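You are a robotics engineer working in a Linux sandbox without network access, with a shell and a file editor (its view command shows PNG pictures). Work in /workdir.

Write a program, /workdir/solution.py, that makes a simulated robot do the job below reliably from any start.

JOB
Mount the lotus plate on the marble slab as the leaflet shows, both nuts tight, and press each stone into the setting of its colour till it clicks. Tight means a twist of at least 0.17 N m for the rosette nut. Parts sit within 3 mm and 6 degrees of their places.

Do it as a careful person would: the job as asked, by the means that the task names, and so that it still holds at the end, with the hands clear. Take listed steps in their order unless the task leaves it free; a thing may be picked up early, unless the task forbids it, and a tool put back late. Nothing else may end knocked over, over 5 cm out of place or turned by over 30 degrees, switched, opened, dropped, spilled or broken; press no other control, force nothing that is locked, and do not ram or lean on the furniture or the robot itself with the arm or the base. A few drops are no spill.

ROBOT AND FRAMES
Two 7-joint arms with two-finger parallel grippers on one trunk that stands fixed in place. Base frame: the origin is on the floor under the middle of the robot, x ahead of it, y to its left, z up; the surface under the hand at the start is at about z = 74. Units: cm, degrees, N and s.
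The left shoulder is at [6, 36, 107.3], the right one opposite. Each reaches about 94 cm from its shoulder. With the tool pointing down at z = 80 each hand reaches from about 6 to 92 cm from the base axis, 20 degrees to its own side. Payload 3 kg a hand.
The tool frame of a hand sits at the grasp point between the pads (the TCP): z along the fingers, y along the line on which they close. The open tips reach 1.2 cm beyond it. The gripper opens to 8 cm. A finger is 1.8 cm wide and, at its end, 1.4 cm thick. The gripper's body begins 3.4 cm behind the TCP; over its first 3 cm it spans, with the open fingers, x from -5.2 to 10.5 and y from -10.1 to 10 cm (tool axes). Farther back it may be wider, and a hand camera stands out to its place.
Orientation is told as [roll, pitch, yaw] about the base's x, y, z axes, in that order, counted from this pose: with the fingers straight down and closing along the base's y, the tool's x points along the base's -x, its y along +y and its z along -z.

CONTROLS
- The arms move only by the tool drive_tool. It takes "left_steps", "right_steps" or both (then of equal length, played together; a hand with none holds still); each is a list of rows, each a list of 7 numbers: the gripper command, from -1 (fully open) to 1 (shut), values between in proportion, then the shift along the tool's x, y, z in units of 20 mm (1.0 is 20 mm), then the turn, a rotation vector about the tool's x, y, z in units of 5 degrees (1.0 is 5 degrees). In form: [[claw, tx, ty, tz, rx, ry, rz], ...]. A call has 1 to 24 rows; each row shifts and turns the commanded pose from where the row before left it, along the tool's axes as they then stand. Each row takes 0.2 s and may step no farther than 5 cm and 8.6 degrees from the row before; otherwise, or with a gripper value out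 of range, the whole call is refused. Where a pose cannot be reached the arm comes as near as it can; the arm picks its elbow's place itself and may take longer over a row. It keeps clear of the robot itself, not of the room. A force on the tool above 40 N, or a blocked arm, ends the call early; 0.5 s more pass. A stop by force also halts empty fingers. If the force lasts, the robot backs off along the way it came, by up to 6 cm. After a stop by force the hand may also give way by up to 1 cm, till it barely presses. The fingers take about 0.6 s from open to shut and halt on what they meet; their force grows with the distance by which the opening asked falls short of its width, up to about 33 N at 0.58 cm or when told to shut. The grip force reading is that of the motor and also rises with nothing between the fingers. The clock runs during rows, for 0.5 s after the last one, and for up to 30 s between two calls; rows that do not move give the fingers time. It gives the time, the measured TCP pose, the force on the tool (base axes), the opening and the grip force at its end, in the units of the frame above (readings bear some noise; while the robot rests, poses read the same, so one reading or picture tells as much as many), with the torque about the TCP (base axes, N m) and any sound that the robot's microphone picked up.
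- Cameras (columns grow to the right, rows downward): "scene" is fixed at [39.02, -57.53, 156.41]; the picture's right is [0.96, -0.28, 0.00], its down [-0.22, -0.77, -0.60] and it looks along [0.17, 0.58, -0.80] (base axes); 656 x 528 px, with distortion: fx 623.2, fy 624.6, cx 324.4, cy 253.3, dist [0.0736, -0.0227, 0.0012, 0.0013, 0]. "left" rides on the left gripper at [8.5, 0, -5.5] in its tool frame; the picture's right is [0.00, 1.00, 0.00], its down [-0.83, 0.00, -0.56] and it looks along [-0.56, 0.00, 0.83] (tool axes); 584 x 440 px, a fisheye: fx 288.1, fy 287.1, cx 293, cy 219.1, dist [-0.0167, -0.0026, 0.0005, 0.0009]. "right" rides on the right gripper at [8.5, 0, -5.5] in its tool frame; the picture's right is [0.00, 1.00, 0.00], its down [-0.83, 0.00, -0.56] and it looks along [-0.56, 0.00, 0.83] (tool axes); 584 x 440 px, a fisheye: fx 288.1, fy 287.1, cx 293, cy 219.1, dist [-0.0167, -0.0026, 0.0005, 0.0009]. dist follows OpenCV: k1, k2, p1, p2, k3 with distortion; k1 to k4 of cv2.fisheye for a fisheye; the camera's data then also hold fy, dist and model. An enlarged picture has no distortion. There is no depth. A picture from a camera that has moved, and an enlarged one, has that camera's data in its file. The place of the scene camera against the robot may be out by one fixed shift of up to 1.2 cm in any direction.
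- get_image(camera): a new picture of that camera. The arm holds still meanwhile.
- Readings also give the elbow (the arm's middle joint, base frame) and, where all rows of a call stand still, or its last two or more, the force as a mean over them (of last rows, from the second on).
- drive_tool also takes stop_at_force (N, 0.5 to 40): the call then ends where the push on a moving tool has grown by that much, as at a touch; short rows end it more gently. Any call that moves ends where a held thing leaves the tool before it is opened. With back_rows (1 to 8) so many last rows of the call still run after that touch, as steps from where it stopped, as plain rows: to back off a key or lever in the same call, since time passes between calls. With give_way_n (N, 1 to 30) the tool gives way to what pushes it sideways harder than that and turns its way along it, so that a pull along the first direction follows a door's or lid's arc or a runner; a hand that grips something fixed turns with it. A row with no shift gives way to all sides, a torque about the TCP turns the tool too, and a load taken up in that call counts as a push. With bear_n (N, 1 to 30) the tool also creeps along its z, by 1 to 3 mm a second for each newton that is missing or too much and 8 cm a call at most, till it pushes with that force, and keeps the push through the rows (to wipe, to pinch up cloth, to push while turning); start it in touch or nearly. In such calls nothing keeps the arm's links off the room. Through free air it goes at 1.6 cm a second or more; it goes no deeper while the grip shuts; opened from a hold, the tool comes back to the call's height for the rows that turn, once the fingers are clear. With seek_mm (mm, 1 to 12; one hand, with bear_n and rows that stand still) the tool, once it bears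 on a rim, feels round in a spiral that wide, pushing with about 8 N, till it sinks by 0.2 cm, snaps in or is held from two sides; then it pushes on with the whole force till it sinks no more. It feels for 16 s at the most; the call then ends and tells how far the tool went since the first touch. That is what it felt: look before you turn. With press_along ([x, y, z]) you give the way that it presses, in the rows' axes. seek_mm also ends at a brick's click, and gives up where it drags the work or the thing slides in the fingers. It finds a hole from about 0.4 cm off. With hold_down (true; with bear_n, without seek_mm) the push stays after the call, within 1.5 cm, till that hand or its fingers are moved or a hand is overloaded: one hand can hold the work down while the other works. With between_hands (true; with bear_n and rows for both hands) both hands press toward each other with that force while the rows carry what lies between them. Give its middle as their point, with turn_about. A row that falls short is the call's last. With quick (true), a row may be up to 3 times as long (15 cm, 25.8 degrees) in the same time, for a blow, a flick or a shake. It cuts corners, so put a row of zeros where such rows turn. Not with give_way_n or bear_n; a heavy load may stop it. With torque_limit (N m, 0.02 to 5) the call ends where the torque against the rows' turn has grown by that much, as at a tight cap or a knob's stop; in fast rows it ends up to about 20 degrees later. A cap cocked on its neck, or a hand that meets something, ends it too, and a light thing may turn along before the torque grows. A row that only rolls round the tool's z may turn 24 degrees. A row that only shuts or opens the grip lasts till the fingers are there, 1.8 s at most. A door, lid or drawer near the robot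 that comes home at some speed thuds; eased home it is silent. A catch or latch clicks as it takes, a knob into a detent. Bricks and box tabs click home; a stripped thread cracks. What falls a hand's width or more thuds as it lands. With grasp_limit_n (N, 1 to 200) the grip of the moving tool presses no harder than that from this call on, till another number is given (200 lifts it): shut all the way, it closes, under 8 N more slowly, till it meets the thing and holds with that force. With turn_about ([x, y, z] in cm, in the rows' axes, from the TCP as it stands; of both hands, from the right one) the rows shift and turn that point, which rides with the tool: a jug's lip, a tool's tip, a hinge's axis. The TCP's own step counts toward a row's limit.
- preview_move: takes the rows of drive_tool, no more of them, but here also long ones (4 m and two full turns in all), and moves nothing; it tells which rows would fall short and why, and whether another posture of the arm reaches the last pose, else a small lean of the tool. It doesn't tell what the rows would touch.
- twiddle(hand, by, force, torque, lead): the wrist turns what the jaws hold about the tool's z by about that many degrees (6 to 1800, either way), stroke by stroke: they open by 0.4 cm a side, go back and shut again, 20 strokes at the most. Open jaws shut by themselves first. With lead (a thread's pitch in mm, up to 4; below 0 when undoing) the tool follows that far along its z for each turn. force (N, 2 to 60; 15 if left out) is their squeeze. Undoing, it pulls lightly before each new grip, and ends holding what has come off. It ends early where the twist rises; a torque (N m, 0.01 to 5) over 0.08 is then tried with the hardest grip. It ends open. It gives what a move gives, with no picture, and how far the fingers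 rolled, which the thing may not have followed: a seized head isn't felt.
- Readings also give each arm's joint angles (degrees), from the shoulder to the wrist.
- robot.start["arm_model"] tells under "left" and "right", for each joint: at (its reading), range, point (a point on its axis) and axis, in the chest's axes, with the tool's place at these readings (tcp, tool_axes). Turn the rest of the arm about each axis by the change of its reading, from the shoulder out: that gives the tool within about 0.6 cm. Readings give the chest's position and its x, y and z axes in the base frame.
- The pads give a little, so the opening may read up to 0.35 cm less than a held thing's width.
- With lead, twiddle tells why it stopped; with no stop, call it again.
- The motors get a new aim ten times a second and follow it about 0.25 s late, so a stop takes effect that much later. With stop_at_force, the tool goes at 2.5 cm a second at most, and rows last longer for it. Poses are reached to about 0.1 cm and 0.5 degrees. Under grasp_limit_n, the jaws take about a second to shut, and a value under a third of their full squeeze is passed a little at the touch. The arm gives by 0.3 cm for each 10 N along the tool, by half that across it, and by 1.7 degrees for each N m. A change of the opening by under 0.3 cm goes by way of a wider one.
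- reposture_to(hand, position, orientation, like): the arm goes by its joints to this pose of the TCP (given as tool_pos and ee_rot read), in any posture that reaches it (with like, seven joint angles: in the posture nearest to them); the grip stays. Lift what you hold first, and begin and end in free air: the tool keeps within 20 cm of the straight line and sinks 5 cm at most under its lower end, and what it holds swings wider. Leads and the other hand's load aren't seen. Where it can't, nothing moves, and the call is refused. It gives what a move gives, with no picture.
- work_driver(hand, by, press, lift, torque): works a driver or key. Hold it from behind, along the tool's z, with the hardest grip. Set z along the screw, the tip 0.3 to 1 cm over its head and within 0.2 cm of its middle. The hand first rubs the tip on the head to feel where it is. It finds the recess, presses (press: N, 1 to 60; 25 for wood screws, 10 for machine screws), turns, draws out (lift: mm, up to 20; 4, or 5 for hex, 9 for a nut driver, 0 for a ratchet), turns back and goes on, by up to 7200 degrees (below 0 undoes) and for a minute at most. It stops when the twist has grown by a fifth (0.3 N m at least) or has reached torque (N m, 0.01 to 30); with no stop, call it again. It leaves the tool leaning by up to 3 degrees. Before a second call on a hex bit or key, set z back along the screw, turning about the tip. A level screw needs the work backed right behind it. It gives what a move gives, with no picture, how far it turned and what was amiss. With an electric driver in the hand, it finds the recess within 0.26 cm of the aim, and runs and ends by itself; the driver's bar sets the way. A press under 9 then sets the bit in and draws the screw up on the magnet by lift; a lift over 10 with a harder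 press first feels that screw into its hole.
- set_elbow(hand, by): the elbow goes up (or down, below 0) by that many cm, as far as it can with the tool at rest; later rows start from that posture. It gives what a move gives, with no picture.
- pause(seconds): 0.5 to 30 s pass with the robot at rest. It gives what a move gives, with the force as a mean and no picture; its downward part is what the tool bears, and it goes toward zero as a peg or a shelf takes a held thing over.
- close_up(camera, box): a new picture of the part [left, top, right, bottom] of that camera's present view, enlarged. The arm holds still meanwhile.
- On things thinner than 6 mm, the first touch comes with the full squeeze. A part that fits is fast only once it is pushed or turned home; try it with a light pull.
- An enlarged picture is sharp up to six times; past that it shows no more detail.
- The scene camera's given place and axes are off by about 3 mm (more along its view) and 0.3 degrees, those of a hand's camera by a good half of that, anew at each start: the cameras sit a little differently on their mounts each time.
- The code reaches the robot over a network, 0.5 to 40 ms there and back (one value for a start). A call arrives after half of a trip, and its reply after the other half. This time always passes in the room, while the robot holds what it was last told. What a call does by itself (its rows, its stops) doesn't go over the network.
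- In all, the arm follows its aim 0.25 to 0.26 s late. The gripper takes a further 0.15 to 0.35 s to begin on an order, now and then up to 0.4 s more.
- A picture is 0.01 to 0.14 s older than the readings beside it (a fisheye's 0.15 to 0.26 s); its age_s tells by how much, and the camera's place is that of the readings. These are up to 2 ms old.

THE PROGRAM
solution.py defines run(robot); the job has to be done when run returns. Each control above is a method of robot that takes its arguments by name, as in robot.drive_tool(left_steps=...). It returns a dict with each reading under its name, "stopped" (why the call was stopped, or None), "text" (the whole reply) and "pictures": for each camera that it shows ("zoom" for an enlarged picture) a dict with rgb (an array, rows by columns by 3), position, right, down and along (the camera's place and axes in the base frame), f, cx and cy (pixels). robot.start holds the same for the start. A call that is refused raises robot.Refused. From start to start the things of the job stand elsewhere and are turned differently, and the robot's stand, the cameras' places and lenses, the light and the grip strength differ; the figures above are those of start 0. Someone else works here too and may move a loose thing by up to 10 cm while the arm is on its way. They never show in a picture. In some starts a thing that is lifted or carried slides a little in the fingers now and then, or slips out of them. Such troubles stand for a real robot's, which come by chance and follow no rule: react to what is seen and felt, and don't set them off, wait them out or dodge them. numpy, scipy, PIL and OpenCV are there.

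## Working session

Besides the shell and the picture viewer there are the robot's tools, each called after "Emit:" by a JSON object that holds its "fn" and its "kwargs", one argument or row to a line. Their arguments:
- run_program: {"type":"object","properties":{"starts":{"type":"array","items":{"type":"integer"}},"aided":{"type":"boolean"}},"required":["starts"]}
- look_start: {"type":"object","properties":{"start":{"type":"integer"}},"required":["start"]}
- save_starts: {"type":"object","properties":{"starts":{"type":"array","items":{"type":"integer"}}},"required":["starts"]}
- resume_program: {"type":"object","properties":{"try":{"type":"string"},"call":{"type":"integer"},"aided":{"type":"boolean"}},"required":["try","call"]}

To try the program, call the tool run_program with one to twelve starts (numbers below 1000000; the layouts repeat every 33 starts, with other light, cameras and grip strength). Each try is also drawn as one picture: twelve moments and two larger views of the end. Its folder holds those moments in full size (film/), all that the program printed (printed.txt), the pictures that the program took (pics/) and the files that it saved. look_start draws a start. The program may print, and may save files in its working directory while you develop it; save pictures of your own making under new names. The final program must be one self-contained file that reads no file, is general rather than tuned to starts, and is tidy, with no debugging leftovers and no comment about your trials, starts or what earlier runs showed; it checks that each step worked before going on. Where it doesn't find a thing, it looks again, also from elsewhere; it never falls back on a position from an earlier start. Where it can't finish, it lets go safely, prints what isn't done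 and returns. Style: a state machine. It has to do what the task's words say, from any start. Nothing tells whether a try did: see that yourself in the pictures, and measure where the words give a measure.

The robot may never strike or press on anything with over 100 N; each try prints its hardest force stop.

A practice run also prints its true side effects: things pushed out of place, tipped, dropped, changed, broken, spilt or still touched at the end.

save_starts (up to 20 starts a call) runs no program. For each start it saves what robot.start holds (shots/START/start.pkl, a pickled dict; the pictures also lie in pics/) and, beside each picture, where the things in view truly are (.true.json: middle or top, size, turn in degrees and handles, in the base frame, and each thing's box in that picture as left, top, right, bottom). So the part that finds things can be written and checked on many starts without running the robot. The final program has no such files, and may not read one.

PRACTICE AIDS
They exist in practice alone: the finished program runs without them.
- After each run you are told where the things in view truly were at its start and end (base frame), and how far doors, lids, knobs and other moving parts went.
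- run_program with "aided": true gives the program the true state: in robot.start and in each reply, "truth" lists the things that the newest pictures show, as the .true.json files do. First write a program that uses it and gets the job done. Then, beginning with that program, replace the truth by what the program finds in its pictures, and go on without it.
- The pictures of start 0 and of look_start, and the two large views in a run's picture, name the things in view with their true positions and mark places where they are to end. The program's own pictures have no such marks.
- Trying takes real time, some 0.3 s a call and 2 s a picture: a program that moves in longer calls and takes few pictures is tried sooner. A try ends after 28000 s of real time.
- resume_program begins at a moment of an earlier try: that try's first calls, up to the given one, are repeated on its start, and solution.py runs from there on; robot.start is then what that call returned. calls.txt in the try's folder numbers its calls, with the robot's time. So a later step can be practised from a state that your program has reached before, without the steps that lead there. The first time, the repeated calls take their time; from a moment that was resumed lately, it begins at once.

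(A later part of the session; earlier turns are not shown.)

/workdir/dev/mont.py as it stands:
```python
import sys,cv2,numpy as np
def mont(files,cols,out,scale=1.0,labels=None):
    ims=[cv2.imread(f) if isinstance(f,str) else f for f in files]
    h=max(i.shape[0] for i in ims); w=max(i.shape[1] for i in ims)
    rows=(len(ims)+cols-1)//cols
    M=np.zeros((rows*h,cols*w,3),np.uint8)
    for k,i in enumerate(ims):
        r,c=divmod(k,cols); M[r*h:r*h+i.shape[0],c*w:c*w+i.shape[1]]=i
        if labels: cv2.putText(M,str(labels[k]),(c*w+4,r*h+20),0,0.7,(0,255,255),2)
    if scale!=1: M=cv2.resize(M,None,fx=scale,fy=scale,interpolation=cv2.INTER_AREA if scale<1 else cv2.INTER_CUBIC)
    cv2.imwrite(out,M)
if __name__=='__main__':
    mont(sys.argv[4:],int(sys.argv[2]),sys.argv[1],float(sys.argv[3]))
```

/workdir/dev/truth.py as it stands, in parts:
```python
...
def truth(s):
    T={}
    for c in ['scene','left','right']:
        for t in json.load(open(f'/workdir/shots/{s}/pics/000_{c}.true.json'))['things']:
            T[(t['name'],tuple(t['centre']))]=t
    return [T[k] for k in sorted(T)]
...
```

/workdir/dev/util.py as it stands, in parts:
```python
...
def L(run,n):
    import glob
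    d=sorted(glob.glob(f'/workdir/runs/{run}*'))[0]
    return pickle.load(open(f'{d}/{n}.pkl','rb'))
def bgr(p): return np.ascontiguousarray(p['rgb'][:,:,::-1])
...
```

Emit:
{"fn": "run_program", "kwargs": {
  "starts": [8],
  "aided": true
}}

```text
start 8: the program ran to its end; ended at 57 s after 41 calls; force stops 0; side effects: none; picture: runs/011_start8/film.png
truly, at the start (base frame, cm): marble slab middle [76.0, 0.0, 77.0], turned -90.0 degrees; lotus plate middle [80.5, 22.8, 76.0], turned 0.0 degrees; rosette nut middle [65.1, 17.4, 76.1], turned -9.0 degrees; rosette nut middle [57.5, -10.6, 74.9], turned -77.0 degrees; white stone middle [92.6, -21.1, 76.0], turned -161.0 degrees; purple stone middle [73.6, -18.8, 76.0], turned 171.0 degrees; orange stone middle [61.2, -19.2, 76.0], turned -76.0 degrees; teal stone middle [57.9, -19.9, 74.8], turned 31.0 degrees; pink stone middle [91.3, -11.3, 76.0], turned -71.0 degrees; green stone middle [88.2, -26.2, 76.0], turned -17.0 degrees; black stone middle [66.7, -22.9, 76.0], turned -166.0 degrees; red stone middle [67.7, -14.9, 76.5], turned 171.0 degrees; blue stone middle [59.0, -15.7, 74.8], turned 110.0 degrees; yellow stone middle [63.4, 2.6, 76.0], turned -128.0 degrees
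truly, at the end (base frame, cm): marble slab middle [76.0, 0.0, 77.0], turned -90.0 degrees; lotus plate middle [80.5, 22.8, 76.0], turned 0.0 degrees; rosette nut middle [65.1, 17.4, 76.1], turned -9.0 degrees; rosette nut middle [57.5, -10.6, 74.9], turned -77.0 degrees; white stone middle [92.6, -21.1, 76.0], turned -161.0 degrees; purple stone middle [73.6, -18.8, 76.0], turned 171.0 degrees; orange stone middle [61.2, -19.2, 76.0], turned -76.0 degrees; teal stone middle [57.9, -19.9, 74.8], turned 31.0 degrees; pink stone middle [91.3, -11.3, 76.0], turned -71.0 degrees; green stone middle [88.2, -26.2, 76.0], turned -17.0 degrees; black stone middle [66.7, -22.9, 76.0], turned -166.0 degrees; red stone middle [67.7, -14.9, 76.5], turned 171.0 degrees; blue stone middle [59.0, -15.7, 74.8], turned 110.0 degrees; yellow stone middle [63.4, 2.6, 76.0], turned -128.0 degrees; folded blue t-shirt middle [79.6, -48.6, 76.9], turned -89.0 degrees; grey work board middle [77.0, 0.0, 74.6], turned -90.0 degrees
-73.0, 44.8, 75.4, 147.8, -154.9, 42.0, -60.6] [20.45, -56.27, 128.42]
move right [ 55 -25  88] -> [ 54.97 -25.05  88.02] err [-0.03 -0.05  0.02] [-0.11  0.09  0.1 ] None F [-0.1, -0.5, -0.1] gap 7.99 t 32.3
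move right [ 55 -25  88] -> [ 55.01 -24.98  88.04] err [0.01 0.02 0.04] [ 0.18  0.02 -0.09] None F [0.0, 0.4, 0.1] gap 7.99 t 33.6
    187 -28 [-46.6, 47.9, 66.0, 112.0, -36.0, 81.0, -148.1] [28.97, -49.38, 125.91]
move right [ 55 -25  88] -> [ 54.94 -25.08  87.96] err [-0.06 -0.08 -0.04] [-0.33  0.26 -0.2 ] None F [0.7, 0.1, 0.3] gap 7.99 t 35.0
move right [ 55 -25  88] -> [ 55.01 -24.87  88.01] err [0.01 0.13 0.01] [-0.   -0.34  0.39] None F [-0.2, 0.9, 0.2] gap 7.99 t 38.3
    90 55 [-12.4, 34.5, 44.8, 116.9, -64.6, 91.9, -23.2] [29.55, -35.16, 130.13]
move right [ 55 -25  88] -> [ 54.99 -25.07  87.91] err [-0.01 -0.07 -0.09] [-0.3  0.1  0.1] None F [-0.4, 0.3, -0.2] gap 7.99 t 40.2
move right [ 55 -25  88] -> [ 55.01 -24.96  88.04] err [0.01 0.04 0.04] [ 0.5   0.09 -0.05] None F [-0.6, 0.0, 0.1] gap 7.99 t 41.6
    90 -28 [-72.2, 47.4, 73.1, 137.8, -32.2, 32.0, -66.6] [20.93, -57.68, 126.8]
move right [ 55 -25  88] -> [ 55.03 -25.07  88.01] err [ 0.03 -0.07  0.01] [ 0.   0.2 -0.5] None F [0.7, -0.2, -0.8] gap 7.99 t 42.9
move right [ 55 -25  88] -> [ 55.05 -24.84  88.01] err [0.05 0.16 0.01] [ 0.  -0.2  0.4] None F [0.0, 0.7, 0.2] gap 7.99 t 46.0
    0 55 [-19.7, 48.5, 37.1, 88.6, -10.6, 104.7, 23.0] [34.13, -40.99, 123.31]
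move right [ 55 -25  88] -> [ 54.95 -25.03  87.99] err [-0.05 -0.03 -0.01] [-0.2 -0.1 -0.3] None F [0.6, -0.6, 0.3] gap 7.99 t 48.0
move right [ 55 -25  88] -> [ 54.99 -24.94  88.01] err [-0.01  0.06  0.01] [0.18 0.3  0.39] None F [1.3, 0.5, 0.3] gap 7.99 t 49.5
    0 -28 [-8.6, 12.0, 11.9, 140.5, -90.1, 3.3, 91.4] [20.47, -36.51, 136.46]
move right [ 55 -25  88] -> [ 54.99 -25.04  88.03] err [-0.01 -0.04  0.03] [ 0.1 -0.2 -0.2] None F [-0.1, 0.7, 0.2] gap 7.99 t 51.0
move right [ 55 -25  88] -> [ 54.89 -25.02  88.06] err [-0.11 -0.02  0.06] [-0.27  0.15 -0.17] None F [0.2, 1.6, -1.0] gap 7.99 t 53.8
    -70 55 [-44.5, 31.1, 43.4, 124.0, 33.9, 60.7, 44.8] [25.11, -47.23, 131.33]
move right [ 55 -25  88] -> [ 55.16 -25.11  87.92] err [ 0.16 -0.11 -0.08] [ 0.03 -0.09 -0.1 ] None F [-0.4, -0.7, -0.1] gap 7.99 t 55.7
move right [ 55 -25  88] -> [ 54.93 -25.03  87.96] err [-0.07 -0.03 -0.04] [-0.09 -0.03  0.  ] None F [-1.0, -0.5, 1.0] gap 7.99 t 57.4
    -70 -28 [53.0, 14.6, -34.5, 136.1, -34.7, 36.6, 118.3] [18.52, -27.39, 136.22]
```

```bash
cd /workdir; head -22 runs/011*/printed.txt | cut -c1-700
```

```text
move left [ 35  45 105] -> [ 34.69  44.89 104.89] err [-0.31 -0.11 -0.11] [-0.3  0.   0. ] None F [-0.3, -0.9, -0.2] gap 7.99 t 2.6
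move right [ 60 -30  95] -> [ 59.99 -29.91  94.81] err [-0.01  0.09 -0.19] [-0.1  0.2  0.1] None F [0.2, 1.0, 0.0] gap 7.99 t 5.7
move right [ 60 -30  90] -> [ 59.98 -30.05  90.06] err [-0.02 -0.05  0.06] [ 0.1 -0.1  0. ] None F [0.2, -0.1, 0.2] gap 7.99 t 8.6
move right [ 70 -28  84] -> [ 70.08 -28.06  83.88] err [ 0.08 -0.06 -0.12] [ 0.02 -0.2   0.1 ] None F [0.5, 0.0, 0.0] gap 7.99 t 10.3
{'stopped': None, 'text': 'every row is in reach', 'every row is in reach': ''}
move right [ 89.4  -25.94  82.  ] -> [ 89.4  -26.2   82.27] err [ 0.   -0.26  0.27] [-0.02  0.2  -0.3 ] None F [0.2, -0.3, -0.4] gap 7.99 t 13.1
   wrist 66.07 [1.6, 61.7, 5.9, 72.5, -14.8, 11.5, -170.3] [37.58, -34.14, 114.87]
{'stopped': None, 'text': 'every row is in reach', 'every row is in reach': ''}
move right [ 91.38 -25.7   82.  ] -> [ 91.35 -25.55  81.95] err [-0.03  0.15 -0.05] [-0.33 -0.04  0.27] None F [0.7, 0.0, 0.5] gap 7.99 t 14.1
   wrist 68.03 [1.9, 66.9, 6.9, 63.3, -14.8, 15.3, -171.7] [37.87, -34.03, 112.22]
{'stopped': None, 'text': 'every row is in reach', 'every row is in reach': ''}
move right [ 92.37 -25.59  82.  ] -> [ 92.23 -25.56  82.  ] err [-0.14  0.03  0.  ] [ 0.2  -0.28 -0.28] None F [-0.5, 0.4, -0.6] gap 7.99 t 14.8
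   wrist 69.01 [1.9, 69.2, 7.3, 59.0, -14.4, 17.1, -171.9] [38.39, -34.02, 111.07]
{'stopped': None, 'text': 'every row is in reach', 'every row is in reach': ''}
move right [ 93.37 -25.47  82.  ] -> [ 93.42 -25.5   82.07] err [ 0.05 -0.03  0.07] [0.03 0.41 0.26] None F [0.2, 0.4, 0.2] gap 7.99 t 15.6
   wrist 69.99 [1.9, 73.3, 8.7, 50.8, -13.9, 22.0, -174.1] [38.77, -33.71, 108.83]
{'stopped': None, 'text': 'every row is in reach', 'every row is in reach': ''}
move right [ 93.86 -25.41  82.  ] -> [ 93.84 -25.45  81.95] err [-0.02 -0.04 -0.05] [ 0.2  -0.28 -0.18] None F [-0.2, 0.3, 0.2] gap 7.99 t 16.4
   wrist 70.48 [2.3, 75.0, 8.4, 48.2, -13.8, 22.2, -173.6] [38.64, -33.29, 107.38]
{'stopped': None, 'text': 'every row is in reach', 'every row is in reach': ''}
move right [ 94.36 -25.35  82.  ] -> [ 94.34 -25.34  81.93] err [-0.02  0.01 -0.07] [-0.24 -0.03 -0.27] None F [0.2, 0.0, 0.2] gap 7.99 t 17.1
   wrist 70.97 [2.8, 77.7, 8.4, 42.8, -13.6, 25.1, -174.2] [38.38, -33.24, 106.22]
```

```bash
cd /workdir && ls && ls dev runs && cat mk.sh && cat dev/base.py && cat dev/util.py && cat dev/truth.py && sed -n 15,60p runs/011_start8/printed.txt | cut -c1-400
```

```text
dev
mk.sh
pics
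runs
shots
solution.py
start0
view
dev:
base.py
cal005.npy
e1.py
e2.py
e3.py
e4.py
e5.py
e6.py
e7.py
e8.py
e9.py
meas.py
mont.py
truth.py
util.py

runs:
003_start0
004_start0
005_start12
006_start12
007_start12
008_start12
009_start12
010_start12
011_start8
#!/bin/bash
cd /workdir; cat dev/base.py dev/$1.py > solution.py
import numpy as np, cv2, pickle
from scipy.spatial.transform import Rotation as Rot
R0=np.diag([-1.,1.,-1.])
def rpy2R(e): return Rot.from_euler('xyz',e,degrees=True).as_matrix()@R0
def R2rpy(R): return Rot.from_matrix(R@R0.T).as_euler('xyz',degrees=True)
def Rz(a): return Rot.from_euler('z',a,degrees=True).as_matrix()
def Ry(a): return Rot.from_euler('y',a,degrees=True).as_matrix()
def Rx(a): return Rot.from_euler('x',a,degrees=True).as_matrix()
def down(yaw=0,pitch=0,roll=0): return Rz(yaw)@Ry(pitch)@Rx(roll)@R0
class B:
    def __init__(s,robot):
        s.r=robot; s.last=robot.start; s.g={'left':-1,'right':-1}; s.n=0
    def pose(s,h): return np.array(s.last[h+'_tool_pos']),rpy2R(s.last[h+'_ee_rot'])
    def rows(s,h,p,R,step=4.0,turn=8.0,n=None,frm=None):
        p0,Ra=frm or s.pose(h); p=np.array(p,float)
        rv=Rot.from_matrix(Ra.T@R).as_rotvec()
        n=n or max(1,int(np.ceil(max(np.linalg.norm(p-p0)/step,np.degrees(np.linalg.norm(rv))/turn))))
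        out=[]
        for i in range(n):
            Ri=Ra@Rot.from_rotvec(rv*i/n).as_matrix()
            out.append([s.g[h]]+list(Ri.T@(p-p0)/n/2)+list(np.degrees(rv)/n/5))
        return [[float(x) for x in r] for r in out]
    def drive(s,h,rows,**k):
        s.last=s.r.drive_tool(**{h+'_steps':rows},**k); return s.last
    def move(s,h,p,R,step=4.0,turn=8.0,**k):
        rows=s.rows(h,p,R,step,turn)
        for i in range(0,len(rows),24):
            o=s.drive(h,rows[i:i+24],**k)
            if o['stopped']: break
        q,Q=s.pose(h)
        print('move',h,np.round(p,2),'->',q,'err',np.round(q-p,2),np.round(np.degrees(Rot.from_matrix(Q@R.T).as_rotvec()),2),o['stopped'],'F',o[h+'_ft_force'],'gap',o[h+'_finger_gap'],'t',o['time'])
        return o
    def gap(s,h,w,n=1,**k):
        s.g[h]=float(np.clip(1-w/4,-1,1)); o=s.drive(h,[[s.g[h],0,0,0,0,0,0]]*n,**k)
        print('gap',w,o[h+'_finger_gap'],o[h+'_grasp_force'],o['stopped'],o['time']); return o
    def save(s,name,pic,**k):
        pickle.dump(dict(pic,**k,state={a:b for a,b in s.last.items() if a not in('pictures','text')}),open(name+'.pkl','wb'))
    def img(s,c,name=None):
        o=s.r.get_image(camera=c); p=o['pictures'][c]
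        if name: s.save(name,p)
        return p
    def zoom(s,c,box,name=None):
        o=s.r.close_up(camera=c,box=[int(b) for b in box]); p=o['pictures']['zoom']
        if name: s.save(name,p,box=box)
        return p
def project(pic,P):
    P=np.atleast_2d(np.array(P,float))-pic['position']
    C=np.stack([P@pic['right'],P@pic['down'],P@pic['along']],-1)
    m=pic.get('model'); f=pic['f']; fy=pic.get('fy',f)
    if m=='fisheye':
        r=np.hypot(C[:,0],C[:,1]); th=np.arctan2(r,C[:,2]); k=pic['dist']
        d=th*(1+k[0]*th**2+k[1]*th**4+k[2]*th**6+k[3]*th**8)/np.maximum(r,1e-9)
        x,y=C[:,0]*d,C[:,1]*d
    else:
        x,y=C[:,0]/C[:,2],C[:,1]/C[:,2]
        if m=='radial':
            k1,k2,p1,p2,k3=pic['dist']; r2=x*x+y*y; g=1+k1*r2+k2*r2**2+k3*r2**3
            x,y=x*g+2*p1*x*y+p2*(r2+2*x*x),y*g+p1*(r2+2*y*y)+2*p2*x*y
    return np.stack([pic['cx']+f*x,pic['cy']+fy*y],-1)
def zoom_at(b,c,pic,P,half,name=None):
    u,v=project(pic,P)[0]
    return b.zoom(c,[u-half,v-half*0.75,u+half,v+half*0.75],name)
CAM=np.array([8.5,0,-5.5])
def cam(b,h):
    q,R=b.pose(h); s0=b.r.start; p=dict(position=q+R@CAM,right=R[:,1],down=R@np.array([-.8267,0,-.5627]),along=R@np.array([-.5627,0,.8267]),f=288.1,fy=287.1,cx=293,cy=219.1,model='fisheye',dist=[-0.0167,-0.0026,0.0005,0.0009])
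    return p
def shot(b,h,P,rad,name=None):
    P=np.array(P); c=cam(b,h); u,v=project(c,P)[0]; half=288*rad/np.linalg.norm(c['position']-P)
    return b.zoom(h,[max(u-half,0),max(v-half,0),min(u+half,583),min(v+half,439)],name)
def show(o,h,tag=''):
    skip=('left_','right_','chest','time:','left j','right j')
    extra=[l for l in o['text'].split('\n') if not l.startswith(skip)]
    print(tag,'t',o['time'],o[h+'_tool_pos'],o[h+'_ee_rot'],'F',o[h+'_ft_force'],'M',o[h+'_moment'],'gap',o[h+'_finger_gap'],o[h+'_grasp_force'],'|',o['stopped'],'|',extra,[k for k in o if not k.startswith(skip) and k not in('stopped','text','time','pictures','truth')])
def tr(b,name):
    return [(t['centre'],t.get('yaw'),t.get('tilt')) for t in b.last.get('truth',[]) if t['name']==name]
np.set_printoptions(suppress=True,precision=2,linewidth=200)
def exact(b,h,p,R,tol=0.05,n=4):
    for i in range(n+1):
        q,Q=b.pose(h)
        if np.linalg.norm(q-p)<tol: break
        b.drive(h,b.rows(h,p,R))
    print('exact',np.array(p),b.pose(h)[0]-p,i)
import pickle,sys,cv2,numpy as np
sys.path.insert(0,'/workdir/dev')
from base import *
from mont import mont
def L(run,n):
    import glob
    d=sorted(glob.glob(f'/workdir/runs/{run}*'))[0]
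    return pickle.load(open(f'{d}/{n}.pkl','rb'))
def bgr(p): return np.ascontiguousarray(p['rgb'][:,:,::-1])
def ortho(p,o,ex,ey,xr,yr,res,grid=1.0):
    xs=np.arange(xr[0],xr[1],res); ys=np.arange(yr[0],yr[1],res)
    X,Y=np.meshgrid(xs,ys); P=np.array(o)+X[...,None]*np.array(ex)+Y[...,None]*np.array(ey)
    uv=project(p,P.reshape(-1,3)).reshape(*X.shape,2).astype(np.float32)
    im=cv2.remap(bgr(p),uv[...,0],uv[...,1],cv2.INTER_CUBIC)
    if grid:
        ov=im.copy()
        for x in np.arange(np.ceil(xr[0]/grid)*grid,xr[1],grid):
            u=int(round((x-xr[0])/res)); cv2.line(ov,(u,0),(u,im.shape[0]),(0,0,255) if abs(x)<1e-6 else (255,255,0),1); cv2.putText(im,'%g'%x,(u+2,12),0,0.4,(0,0,255),1);cv2.putText(ov,'%g'%x,(u+2,12),0,0.4,(0,0,255),1)
        for y in np.arange(np.ceil(yr[0]/grid)*grid,yr[1],grid):
            v=int(round((y-yr[0])/res)); cv2.line(ov,(0,v),(im.shape[1],v),(0,0,255) if abs(y)<1e-6 else (255,255,0),1); cv2.putText(im,'%g'%y,(2,v-2),0,0.4,(0,0,255),1);cv2.putText(ov,'%g'%y,(2,v-2),0,0.4,(0,0,255),1)
        im=cv2.addWeighted(im,0.65,ov,0.35,0)
    return im
def hp(p,h): return np.array(p['state'][h+'_tool_pos']),rpy2R(p['state'][h+'_ee_rot'])
import json,pickle
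def truth(s):
    T={}
    for c in ['scene','left','right']:
        for t in json.load(open(f'/workdir/shots/{s}/pics/000_{c}.true.json'))['things']:
            T[(t['name'],tuple(t['centre']))]=t
    return [T[k] for k in sorted(T)]
def start(s): return pickle.load(open(f'/workdir/shots/{s}/start.pkl','rb'))
move right [ 93.37 -25.47  82.  ] -> [ 93.42 -25.5   82.07] err [ 0.05 -0.03  0.07] [0.03 0.41 0.26] None F [0.2, 0.4, 0.2] gap 7.99 t 15.6
   wrist 69.99 [1.9, 73.3, 8.7, 50.8, -13.9, 22.0, -174.1] [38.77, -33.71, 108.83]
{'stopped': None, 'text': 'every row is in reach', 'every row is in reach': ''}
move right [ 93.86 -25.41  82.  ] -> [ 93.84 -25.45  81.95] err [-0.02 -0.04 -0.05] [ 0.2  -0.28 -0.18] None F [-0.2, 0.3, 0.2] gap 7.99 t 16.4
   wrist 70.48 [2.3, 75.0, 8.4, 48.2, -13.8, 22.2, -173.6] [38.64, -33.29, 107.38]
{'stopped': None, 'text': 'every row is in reach', 'every row is in reach': ''}
move right [ 94.36 -25.35  82.  ] -> [ 94.34 -25.34  81.93] err [-0.02  0.01 -0.07] [-0.24 -0.03 -0.27] None F [0.2, 0.0, 0.2] gap 7.99 t 17.1
   wrist 70.97 [2.8, 77.7, 8.4, 42.8, -13.6, 25.1, -174.2] [38.38, -33.24, 106.22]
{'stopped': None, 'text': 'every row is in reach', 'every row is in reach': ''}
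move right [ 94.86 -25.29  82.  ] -> [ 94.83 -25.31  82.03] err [-0.03 -0.02  0.03] [ 0.09 -0.09  0.26] None F [0.4, 0.0, -0.3] gap 7.99 t 17.9
   wrist 71.47 [2.9, 80.8, 9.5, 37.0, -13.0, 27.6, -176.1] [38.36, -33.12, 104.23]
{'stopped': None, 'text': 'right hand would fall short: row 1 (row 1: the arm is stretched; short by 0.3 cm and 0.0 degrees; no clear posture reaches the last pose from here)', 'right hand would fall short': 'row 1 (row 1: the arm is stretched; short by 0.3 cm and 0.0 degrees; no clear posture reaches the last pose from here)'}
move right [ 95.35 -25.23  82.  ] -> [ 95.05 -25.25  82.07] err [-0.3  -0.02  0.07] [-0.16 -0.02 -0.01] None F [0.0, -0.7, 0.3] gap 7.99 t 19.0
   wrist 71.96 [4.5, 88.8, 9.9, 22.0, -12.4, 34.6, -177.4] [37.63, -32.01, 99.85]
{'stopped': None, 'text': 'right hand would fall short: row 1 (row 1: the arm is stretched; short by 0.8 cm and 0.0 degrees; no clear posture reaches the last pose from here)', 'right hand would fall short': 'row 1 (row 1: the arm is stretched; short by 0.8 cm and 0.0 degrees; no clear posture reaches the last pose from here)'}
move right [ 95.85 -25.17  82.  ] -> [ 95.07 -25.23  82.05] err [-0.78 -0.06  0.05] [-0.16 -0.02 -0.11] None F [-0.1, -0.7, -0.5] gap 7.99 t 19.8
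   wrist 72.45 [4.3, 87.8, 9.7, 23.8, -12.4, 33.7, -177.1] [37.57, -32.12, 100.48]
{'stopped': None, 'text': 'right hand would fall short: row 1 (row 1: the arm is stretched; short by 1.3 cm and 0.0 degrees; no clear posture reaches the last pose from here)', 'right hand would fall short': 'row 1 (row 1: the arm is stretched; short by 1.3 cm and 0.0 degrees; no clear posture reaches the last pose from here)'}
move right [ 96.35 -25.11  82.  ] -> [ 95.03 -25.19  82.06] err [-1.32 -0.08  0.06] [0.11 0.42 0.41] None F [0.3, 0.1, 0.7] gap 7.99 t 20.6
   wrist 72.94 [4.3, 85.8, 8.6, 27.4, -10.3, 32.5, -178.1] [37.95, -32.38, 101.32]
move right [ 60 -30  86] -> [ 60.19 -29.84  85.91] err [ 0.19  0.16 -0.09] [ 0.13 -0.39 -0.34] None F [0.7, -0.3, -0.1] gap 7.99 t 24.2
move right [ 55 -25  88] -> [ 54.9  -25.04  87.81] err [-0.1  -0.04 -0.19] [ 0.2   0.02 -0.1 ] None F [0.3, 0.3, 1.3] gap 7.99 t 26.5
move right [ 55 -25  88] -> [ 55.07 -25.    88.09] err [0.07 0.   0.09] [-0.04 -0.11  0.12] None F [-0.6, -0.1, 0.5] gap 7.99 t 30.4
    187 55 [-73.0, 44.8, 75.4, 147.8, -154.9, 42.0, -60.6] [20.45, -56.27, 128.42]
move right [ 55 -25  88] -> [ 54.97 -25.05  88.02] err [-0.03 -0.05  0.02] [-0.11  0.09  0.1 ] None F [-0.1, -0.5, -0.1] gap 7.99 t 32.3
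move right [ 55 -25  88] -> [ 55.01 -24.98  88.04] err [0.01 0.02 0.04] [ 0.18  0.02 -0.09] None F [0.0, 0.4, 0.1] gap 7.99 t 33.6
    187 -28 [-46.6, 47.9, 66.0, 112.0, -36.0, 81.0, -148.1] [28.97, -49.38, 125.91]
move right [ 55 -25  88] -> [ 54.94 -25.08  87.96] err [-0.06 -0.08 -0.04] [-0.33  0.26 -0.2 ] None F [0.7, 0.1, 0.3] gap 7.99 t 35.0
move right [ 55 -25  88] -> [ 55.01 -24.87  88.01] err [0.01 0.13 0.01] [-0.   -0.34  0.39] None F [-0.2, 0.9, 0.2] gap 7.99 t 38.3
    90 55 [-12.4, 34.5, 44.8, 116.9, -64.6, 91.9, -23.2] [29.55, -35.16, 130.13]
move right [ 55 -25  88] -> [ 54.99 -25.07  87.91] err [-0.01 -0.07 -0.09] [-0.3  0.1  0.1] None F [-0.4, 0.3, -0.2] gap 7.99 t 40.2
move right [ 55 -25  88] -> [ 55.01 -24.96  88.04] err [0.01 0.04 0.04] [ 0.5   0.09 -0.05] None F [-0.6, 0.0, 0.1] gap 7.99 t 41.6
    90 -28 [-72.2, 47.4, 73.1, 137.8, -32.2, 32.0, -66.6] [20.93, -57.68, 126.8]
move right [ 55 -25  88] -> [ 55.03 -25.07  88.01] err [ 0.03 -0.07  0.01] [ 0.   0.2 -0.5] None F [0.7, -0.2, -0.8] gap 7.99 t 42.9
move right [ 55 -25  88] -> [ 55.05 -24.84  88.01] err [0.05 0.16 0.01] [ 0.  -0.2  0.4] None F [0.0, 0.7, 0.2] gap 7.99 t 46.0
    0 55 [-19.7, 48.5, 37.1, 88.6, -10.6, 104.7, 23.0] [34.13, -40.99, 123.31]
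move right [ 55 -25  88] -> [ 54.95 -25.03  87.99] err [-0.05 -0.03 -0.01] [-0.2 -0.1 -0.3] None F [0.6, -0.6, 0.3] gap 7.99 t 48.0
move right [ 55 -25  88] -> [ 54.99 -24.94  88.01] err [-0.01  0.06  0.01] [0.18 0.3  0.39] None F [1.3, 0.5, 0.3] gap 7.99 t 49.5
    0 -28 [-8.6, 12.0, 11.9, 140.5, -90.1, 3.3, 91.4] [20.47, -36.51, 136.46]
move right [ 55 -25  88] -> [ 54.99 -25.04  88.03] err [-0.01 -0.04  0.03] [ 0.1 -0.2 -0.2] None F [-0.1, 0.7, 0.2] gap 7.99 t 51.0
move right [ 55 -25  88] -> [ 54.89 -25.02  88.06] err [-0.11 -0.02  0.06] [-0.27  0.15 -0.17] None F [0.2, 1.6, -1.0] gap 7.99 t 53.8
    -70 55 [-44.5, 31.1, 43.4, 124.0, 33.9, 60.7, 44.8] [25.11, -47.23, 131.33]
move right [ 55 -25  88] -> [ 55.16 -25.11  87.92] err [ 0.16 -0.11 -0.08] [ 0.03 -0.09 -0.1 ] None F [-0.4, -0.7, -0.1] gap 7.99 t 55.7
move right [ 55 -25  88] -> [ 54.93 -25.03  87.96] err [-0.07 -0.03 -0.04] [-0.09 -0.03  0.  ] None F [-1.0, -0.5, 1.0] gap 7.99 t 57.4
    -70 -28 [53.0, 14.6, -34.5, 136.1, -34.7, 36.6, 118.3] [18.52, -27.39, 136.22]
```

```bash
cd /workdir && cat dev/meas.py && cat dev/mont.py && ls runs/005* runs/008* runs/009* runs/006* runs/004* runs/003* | head -150
```

```text
from util import *
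from scipy.optimize import least_squares
def corrected(p,h,c):
    q,R=hp(p,h); o=dict(p); D=Rot.from_rotvec(R@np.radians(c[3:6])).as_matrix()
    o['position']=p['position']+R@c[:3]
    for k in('right','down','along'): o[k]=D@p[k]
    return o
def circ(c,r,z,n=40):
    a=np.arange(n)*2*np.pi/n
    P=np.stack([c[0]+r*np.cos(a),c[1]+r*np.sin(a),np.full(n,z)],1); N=np.stack([np.cos(a),np.sin(a),0*a],1)
    return P,N
def line(a,b,nrm,n=12):
    t=np.linspace(0,1,n)[:,None]; return np.array(a)*(1-t)+np.array(b)*t,np.tile(nrm,(n,1))
names='x y yaw ring rin zin teal zteal rbig zbig hole rhole ztop earw earl'.split()
x0=np.array([70.5,21.0,0,4.5,0.86,0.65,7.75,0.65,1.38,1.5,8.85,0.42,0.3,1.4,10.4]+[0]*6,float)
def model(x):
    d=dict(zip(names,x)); C=[]
    for k in range(8):
        if k==6: continue
        C.append(circ([d['ring']*np.cos(k*np.pi/4),d['ring']*np.sin(k*np.pi/4)],d['rin'],d['zin']))
    C.append(circ([0,d['teal']],d['rin'],d['zteal'])); C.append(circ([0,0],d['rbig'],d['zbig']))
    for s in(1,-1):
        C.append(circ([s*d['hole'],0],d['rhole'],d['ztop']))
        for t in(1,-1): C.append(line([s*7,t*d['earw'],d['ztop']],[s*10,t*d['earw'],d['ztop']],[0,t,0]))
        C.append(line([s*d['earl'],-1.1,d['ztop']],[s*d['earl'],1.1,d['ztop']],[s,0,0]))
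    P=np.vstack([c[0] for c in C]); N=np.vstack([c[1] for c in C]); R=Rz(d['yaw'])
    kind=np.concatenate([np.full(len(c[0]),i) for i,c in enumerate(C)])
    return P@R.T+[d['x'],d['y'],75.2],N@R.T,kind
V=[L('005',a+str(k)) for k in range(6) for a in('pw','pc')]
x=x0.copy()
for it,rng in enumerate([0.3,0.2,0.12,0.08,0.06]):
    obs=[]
    P,N,kind=model(x)
    for p in V:
        c=corrected(p,'left',x[-6:]); s=np.linspace(-rng,rng,41)
        uv=project(c,(P[:,None]+N[:,None]*s[None,:,None]).reshape(-1,3)).reshape(len(P),41,2).astype(np.float32)
        im=cv2.GaussianBlur(p['rgb'].astype(np.float32),(0,0),0.8)
        prof=cv2.remap(im,uv[...,0],uv[...,1],cv2.INTER_LINEAR)
        g=np.linalg.norm(np.gradient(prof,axis=1),axis=2); j=g[:,1:-1].argmax(1)+1
        ok=((uv>2)&(uv<581)).all((1,2))&(j>1)&(j<39)
        # straight edges: only those whose side face is hidden
        st=np.isin(kind,[10,11,12,14,15,16]); away=((P-c['position'])*N).sum(1)>0
        hole=np.isin(kind,[9,13])
        ok&=(~st|away)&(~hole|~away)
        e=uv[np.arange(len(P)),j]; T=np.cross(N,[0,0,1]); t=project(c,P+T*0.01)-project(c,P); n=np.stack([t[:,1],-t[:,0]],1); n/=np.linalg.norm(n,axis=1)[:,None]
        obs.append((p,ok,e,n))
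    def res(x):
        P,_,_=model(x)
        return np.concatenate([((project(corrected(p,'left',x[-6:]),P[ok])-e[ok])*n[ok]).sum(1) for p,ok,e,n in obs])
    r=least_squares(res,x,loss='cauchy',f_scale=0.7); x=r.x
    print(it,np.median(np.abs(r.fun)),dict(zip(names,x.round(3).tolist())),x[-6:].round(3))
i=0
for p,ok,e,n in obs:
    print(round(np.median(np.abs(r.fun[i:i+ok.sum()])),2),end=' '); i+=ok.sum()
np.save('/workdir/dev/cal005.npy',x[-6:])
import sys,cv2,numpy as np
def mont(files,cols,out,scale=1.0,labels=None):
    ims=[cv2.imread(f) if isinstance(f,str) else f for f in files]
    h=max(i.shape[0] for i in ims); w=max(i.shape[1] for i in ims)
    rows=(len(ims)+cols-1)//cols
    M=np.zeros((rows*h,cols*w,3),np.uint8)
    for k,i in enumerate(ims):
        r,c=divmod(k,cols); M[r*h:r*h+i.shape[0],c*w:c*w+i.shape[1]]=i
        if labels: cv2.putText(M,str(labels[k]),(c*w+4,r*h+20),0,0.7,(0,255,255),2)
    if scale!=1: M=cv2.resize(M,None,fx=scale,fy=scale,interpolation=cv2.INTER_AREA if scale<1 else cv2.INTER_CUBIC)
    cv2.imwrite(out,M)
if __name__=='__main__':
    mont(sys.argv[4:],int(sys.argv[2]),sys.argv[1],float(sys.argv[3]))
runs/003_start0:
a.pkl
calls.txt
film
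film.png
l.pkl
pics
plate.pkl
plate2.pkl
printed.txt
s.pkl
solution.py

runs/004_start0:
calls.txt
film
film.png
front.pkl
front0.pkl
front0_z.pkl
front2.pkl
front2_z.pkl
front_big.pkl
front_z.pkl
obl.pkl
obl_big.pkl
obl_z.pkl
own.pkl
own0.pkl
own0z.pkl
own2.pkl
own2z.pkl
pad1.pkl
pad2.pkl
pics
printed.txt
side.pkl
side_big.pkl
side_z.pkl
solution.py

runs/005_start12:
calls.txt
closed.pkl
film
film.png
nut0.pkl
nut1.pkl
nut2.pkl
open.pkl
ora0.pkl
ora1.pkl
ora2.pkl
pc0.pkl
pc1.pkl
pc2.pkl
pc3.pkl
pc4.pkl
pc5.pkl
pf0.pkl
pf1.pkl
pf2.pkl
pf3.pkl
pf4.pkl
pf5.pkl
pics
printed.txt
pw0.pkl
pw1.pkl
pw2.pkl
pw3.pkl
pw4.pkl
pw5.pkl
red0.pkl
red1.pkl
red2.pkl
slab.pkl
slabf.pkl
solution.py
stud0.pkl
stud1.pkl
stud2.pkl
stud3.pkl

runs/006_start12:
above.pkl
above1.pkl
above2.pkl
calls.txt
film
film.png
held.pkl
heldz.pkl
mounted.pkl
nutabove.pkl
nutheld.pkl
nuttouch.pkl
pics
printed.txt
solution.py

runs/008_start12:
calls.txt
film
film.png
nt0.pkl
nt1.pkl
nt2.pkl
nt3.pkl
nutabove.pkl
nutheld.pkl
nuttouch.pkl
pics
printed.txt
solution.py

runs/009_start12:
bluabove.pkl
bluheld.pkl
bluhover.pkl
bluin.pkl
calls.txt
film
film.png
oraabove.pkl
oraheld.pkl
orahover.pkl
orain.pkl
pics
printed.txt
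redabove.pkl
redheld.pkl
redhover.pkl
redin.pkl
solution.py
```

View /workdir/start0/pics/000_scene.png

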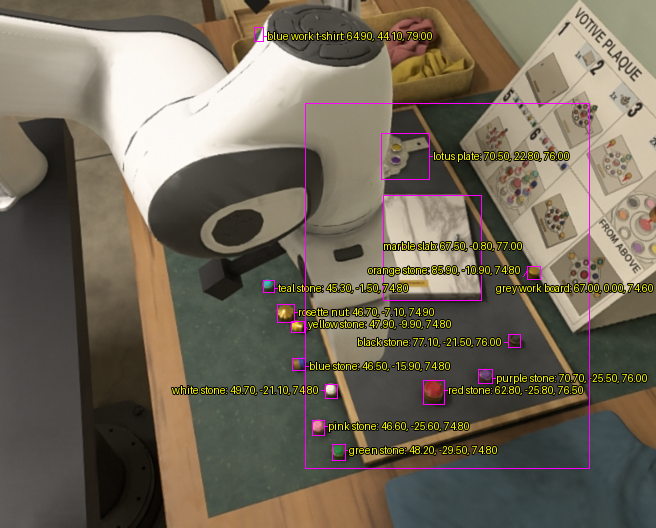

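```bash
cd /workdir && cat > dev/lay.py <<'E'
from truth import *
import sys
for s in map(int,sys.argv[1:]):
    print('---',s)
    for t in truth(s): print('  ',t['name'],t['centre'],t.get('size'),t.get('yaw'),t.get('tilt'),[k for k in t if k not in('name','centre','size','yaw','tilt','box')])
E
cd dev && python3 lay.py 0 12; python3 -c "
from util import *
ims=[bgr(L('005',n)) for n in 'slab stud0 nut0 nut1 nut2 red0 red1 red2 ora0 ora1 ora2 pw0'.split()]
mont(ims,4,'../view/a.png',0.7)"
```

```text
--- 0
   black stone [77.1, -21.5, 76.0] [1.6, 1.6, 1.7] -8.0 0 ['foot_top_z']
   blue stone [46.5, -15.9, 74.8] [1.6, 1.6, 1.7] 90.0 90 ['foot_top_z']
   blue work t-shirt [64.9, 44.1, 79.0] None None None ['corners', 'top_z']
   green stone [48.2, -29.5, 74.8] [1.6, 1.6, 1.7] -45.0 0 ['foot_top_z']
   grey work board [67.0, 0.0, 74.6] [64.0, 32.0, 1.2] -90.0 0 ['foot_top_z']
   lotus plate [70.5, 22.8, 76.0] [20.8, 16.1, 1.6] 0.0 0 ['foot_top_z']
   marble slab [67.5, -0.8, 77.0] [22.5, 20.0, 3.7] -16.0 0 ['foot_top_z']
   orange stone [85.9, -10.9, 74.8] [1.6, 1.6, 1.7] 82.0 180 ['foot_top_z']
   pink stone [46.6, -25.6, 74.8] [1.6, 1.6, 1.7] 2.0 0 ['foot_top_z']
   purple stone [70.7, -25.5, 76.0] [1.6, 1.6, 1.7] 105.0 0 ['foot_top_z']
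   red stone [62.8, -25.8, 76.5] [2.6, 2.6, 2.7] 0.0 0 ['foot_top_z']
   rosette nut [44.7, 7.6, 74.9] [2.5, 2.6, 1.8] 53.0 0 ['foot_top_z']
   rosette nut [46.7, -7.1, 74.9] [2.5, 2.6, 1.8] -29.0 0 ['foot_top_z']
   teal stone [45.3, -1.5, 74.8] [1.6, 1.6, 1.7] 47.0 0 ['foot_top_z']
   white stone [49.7, -21.1, 74.8] [1.6, 1.6, 1.7] -170.0 0 ['foot_top_z']
   yellow stone [47.9, -9.9, 74.8] [1.6, 1.6, 1.7] 59.0 90 ['foot_top_z']
--- 12
   black stone [77.0, -27.3, 76.0] [1.6, 1.6, 1.7] 20.0 0 ['foot_top_z']
   blue stone [64.4, -15.1, 76.0] [1.6, 1.6, 1.7] 96.0 0 ['foot_top_z']
   blue work t-shirt [64.9, 44.1, 79.0] None None None ['corners', 'top_z']
   green stone [80.0, -14.4, 76.0] [1.6, 1.6, 1.7] 153.0 0 ['foot_top_z']
   grey work board [67.0, 0.0, 74.6] [64.0, 32.0, 1.2] -90.0 0 ['foot_top_z']
   lotus plate [70.5, 22.8, 76.0] [20.8, 16.1, 1.6] 0.0 0 ['foot_top_z']
   marble slab [66.0, 0.0, 77.0] [22.5, 20.0, 3.7] -90.0 0 ['foot_top_z']
   orange stone [55.3, -19.9, 76.0] [1.6, 1.6, 1.7] -133.0 0 ['foot_top_z']
   pink stone [81.4, 0.1, 76.0] [1.6, 1.6, 1.7] -56.0 0 ['foot_top_z']
   purple stone [78.3, -8.1, 76.0] [1.6, 1.6, 1.7] 22.0 0 ['foot_top_z']
   red stone [47.8, -7.0, 75.4] [2.6, 2.6, 2.7] 92.0 0 ['foot_top_z']
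   rosette nut [47.0, 5.7, 74.9] [2.5, 2.6, 1.8] 109.0 0 ['foot_top_z']
   rosette nut [52.8, 7.3, 76.1] [2.5, 2.6, 1.8] -42.0 0 ['foot_top_z']
   teal stone [74.9, -21.4, 76.0] [1.6, 1.6, 1.7] -138.0 0 ['foot_top_z']
   white stone [82.0, -3.3, 76.0] [1.6, 1.6, 1.7] 15.0 0 ['foot_top_z']
   yellow stone [81.3, -24.0, 76.0] [1.6, 1.6, 1.7] 97.0 0 ['foot_top_z']
```

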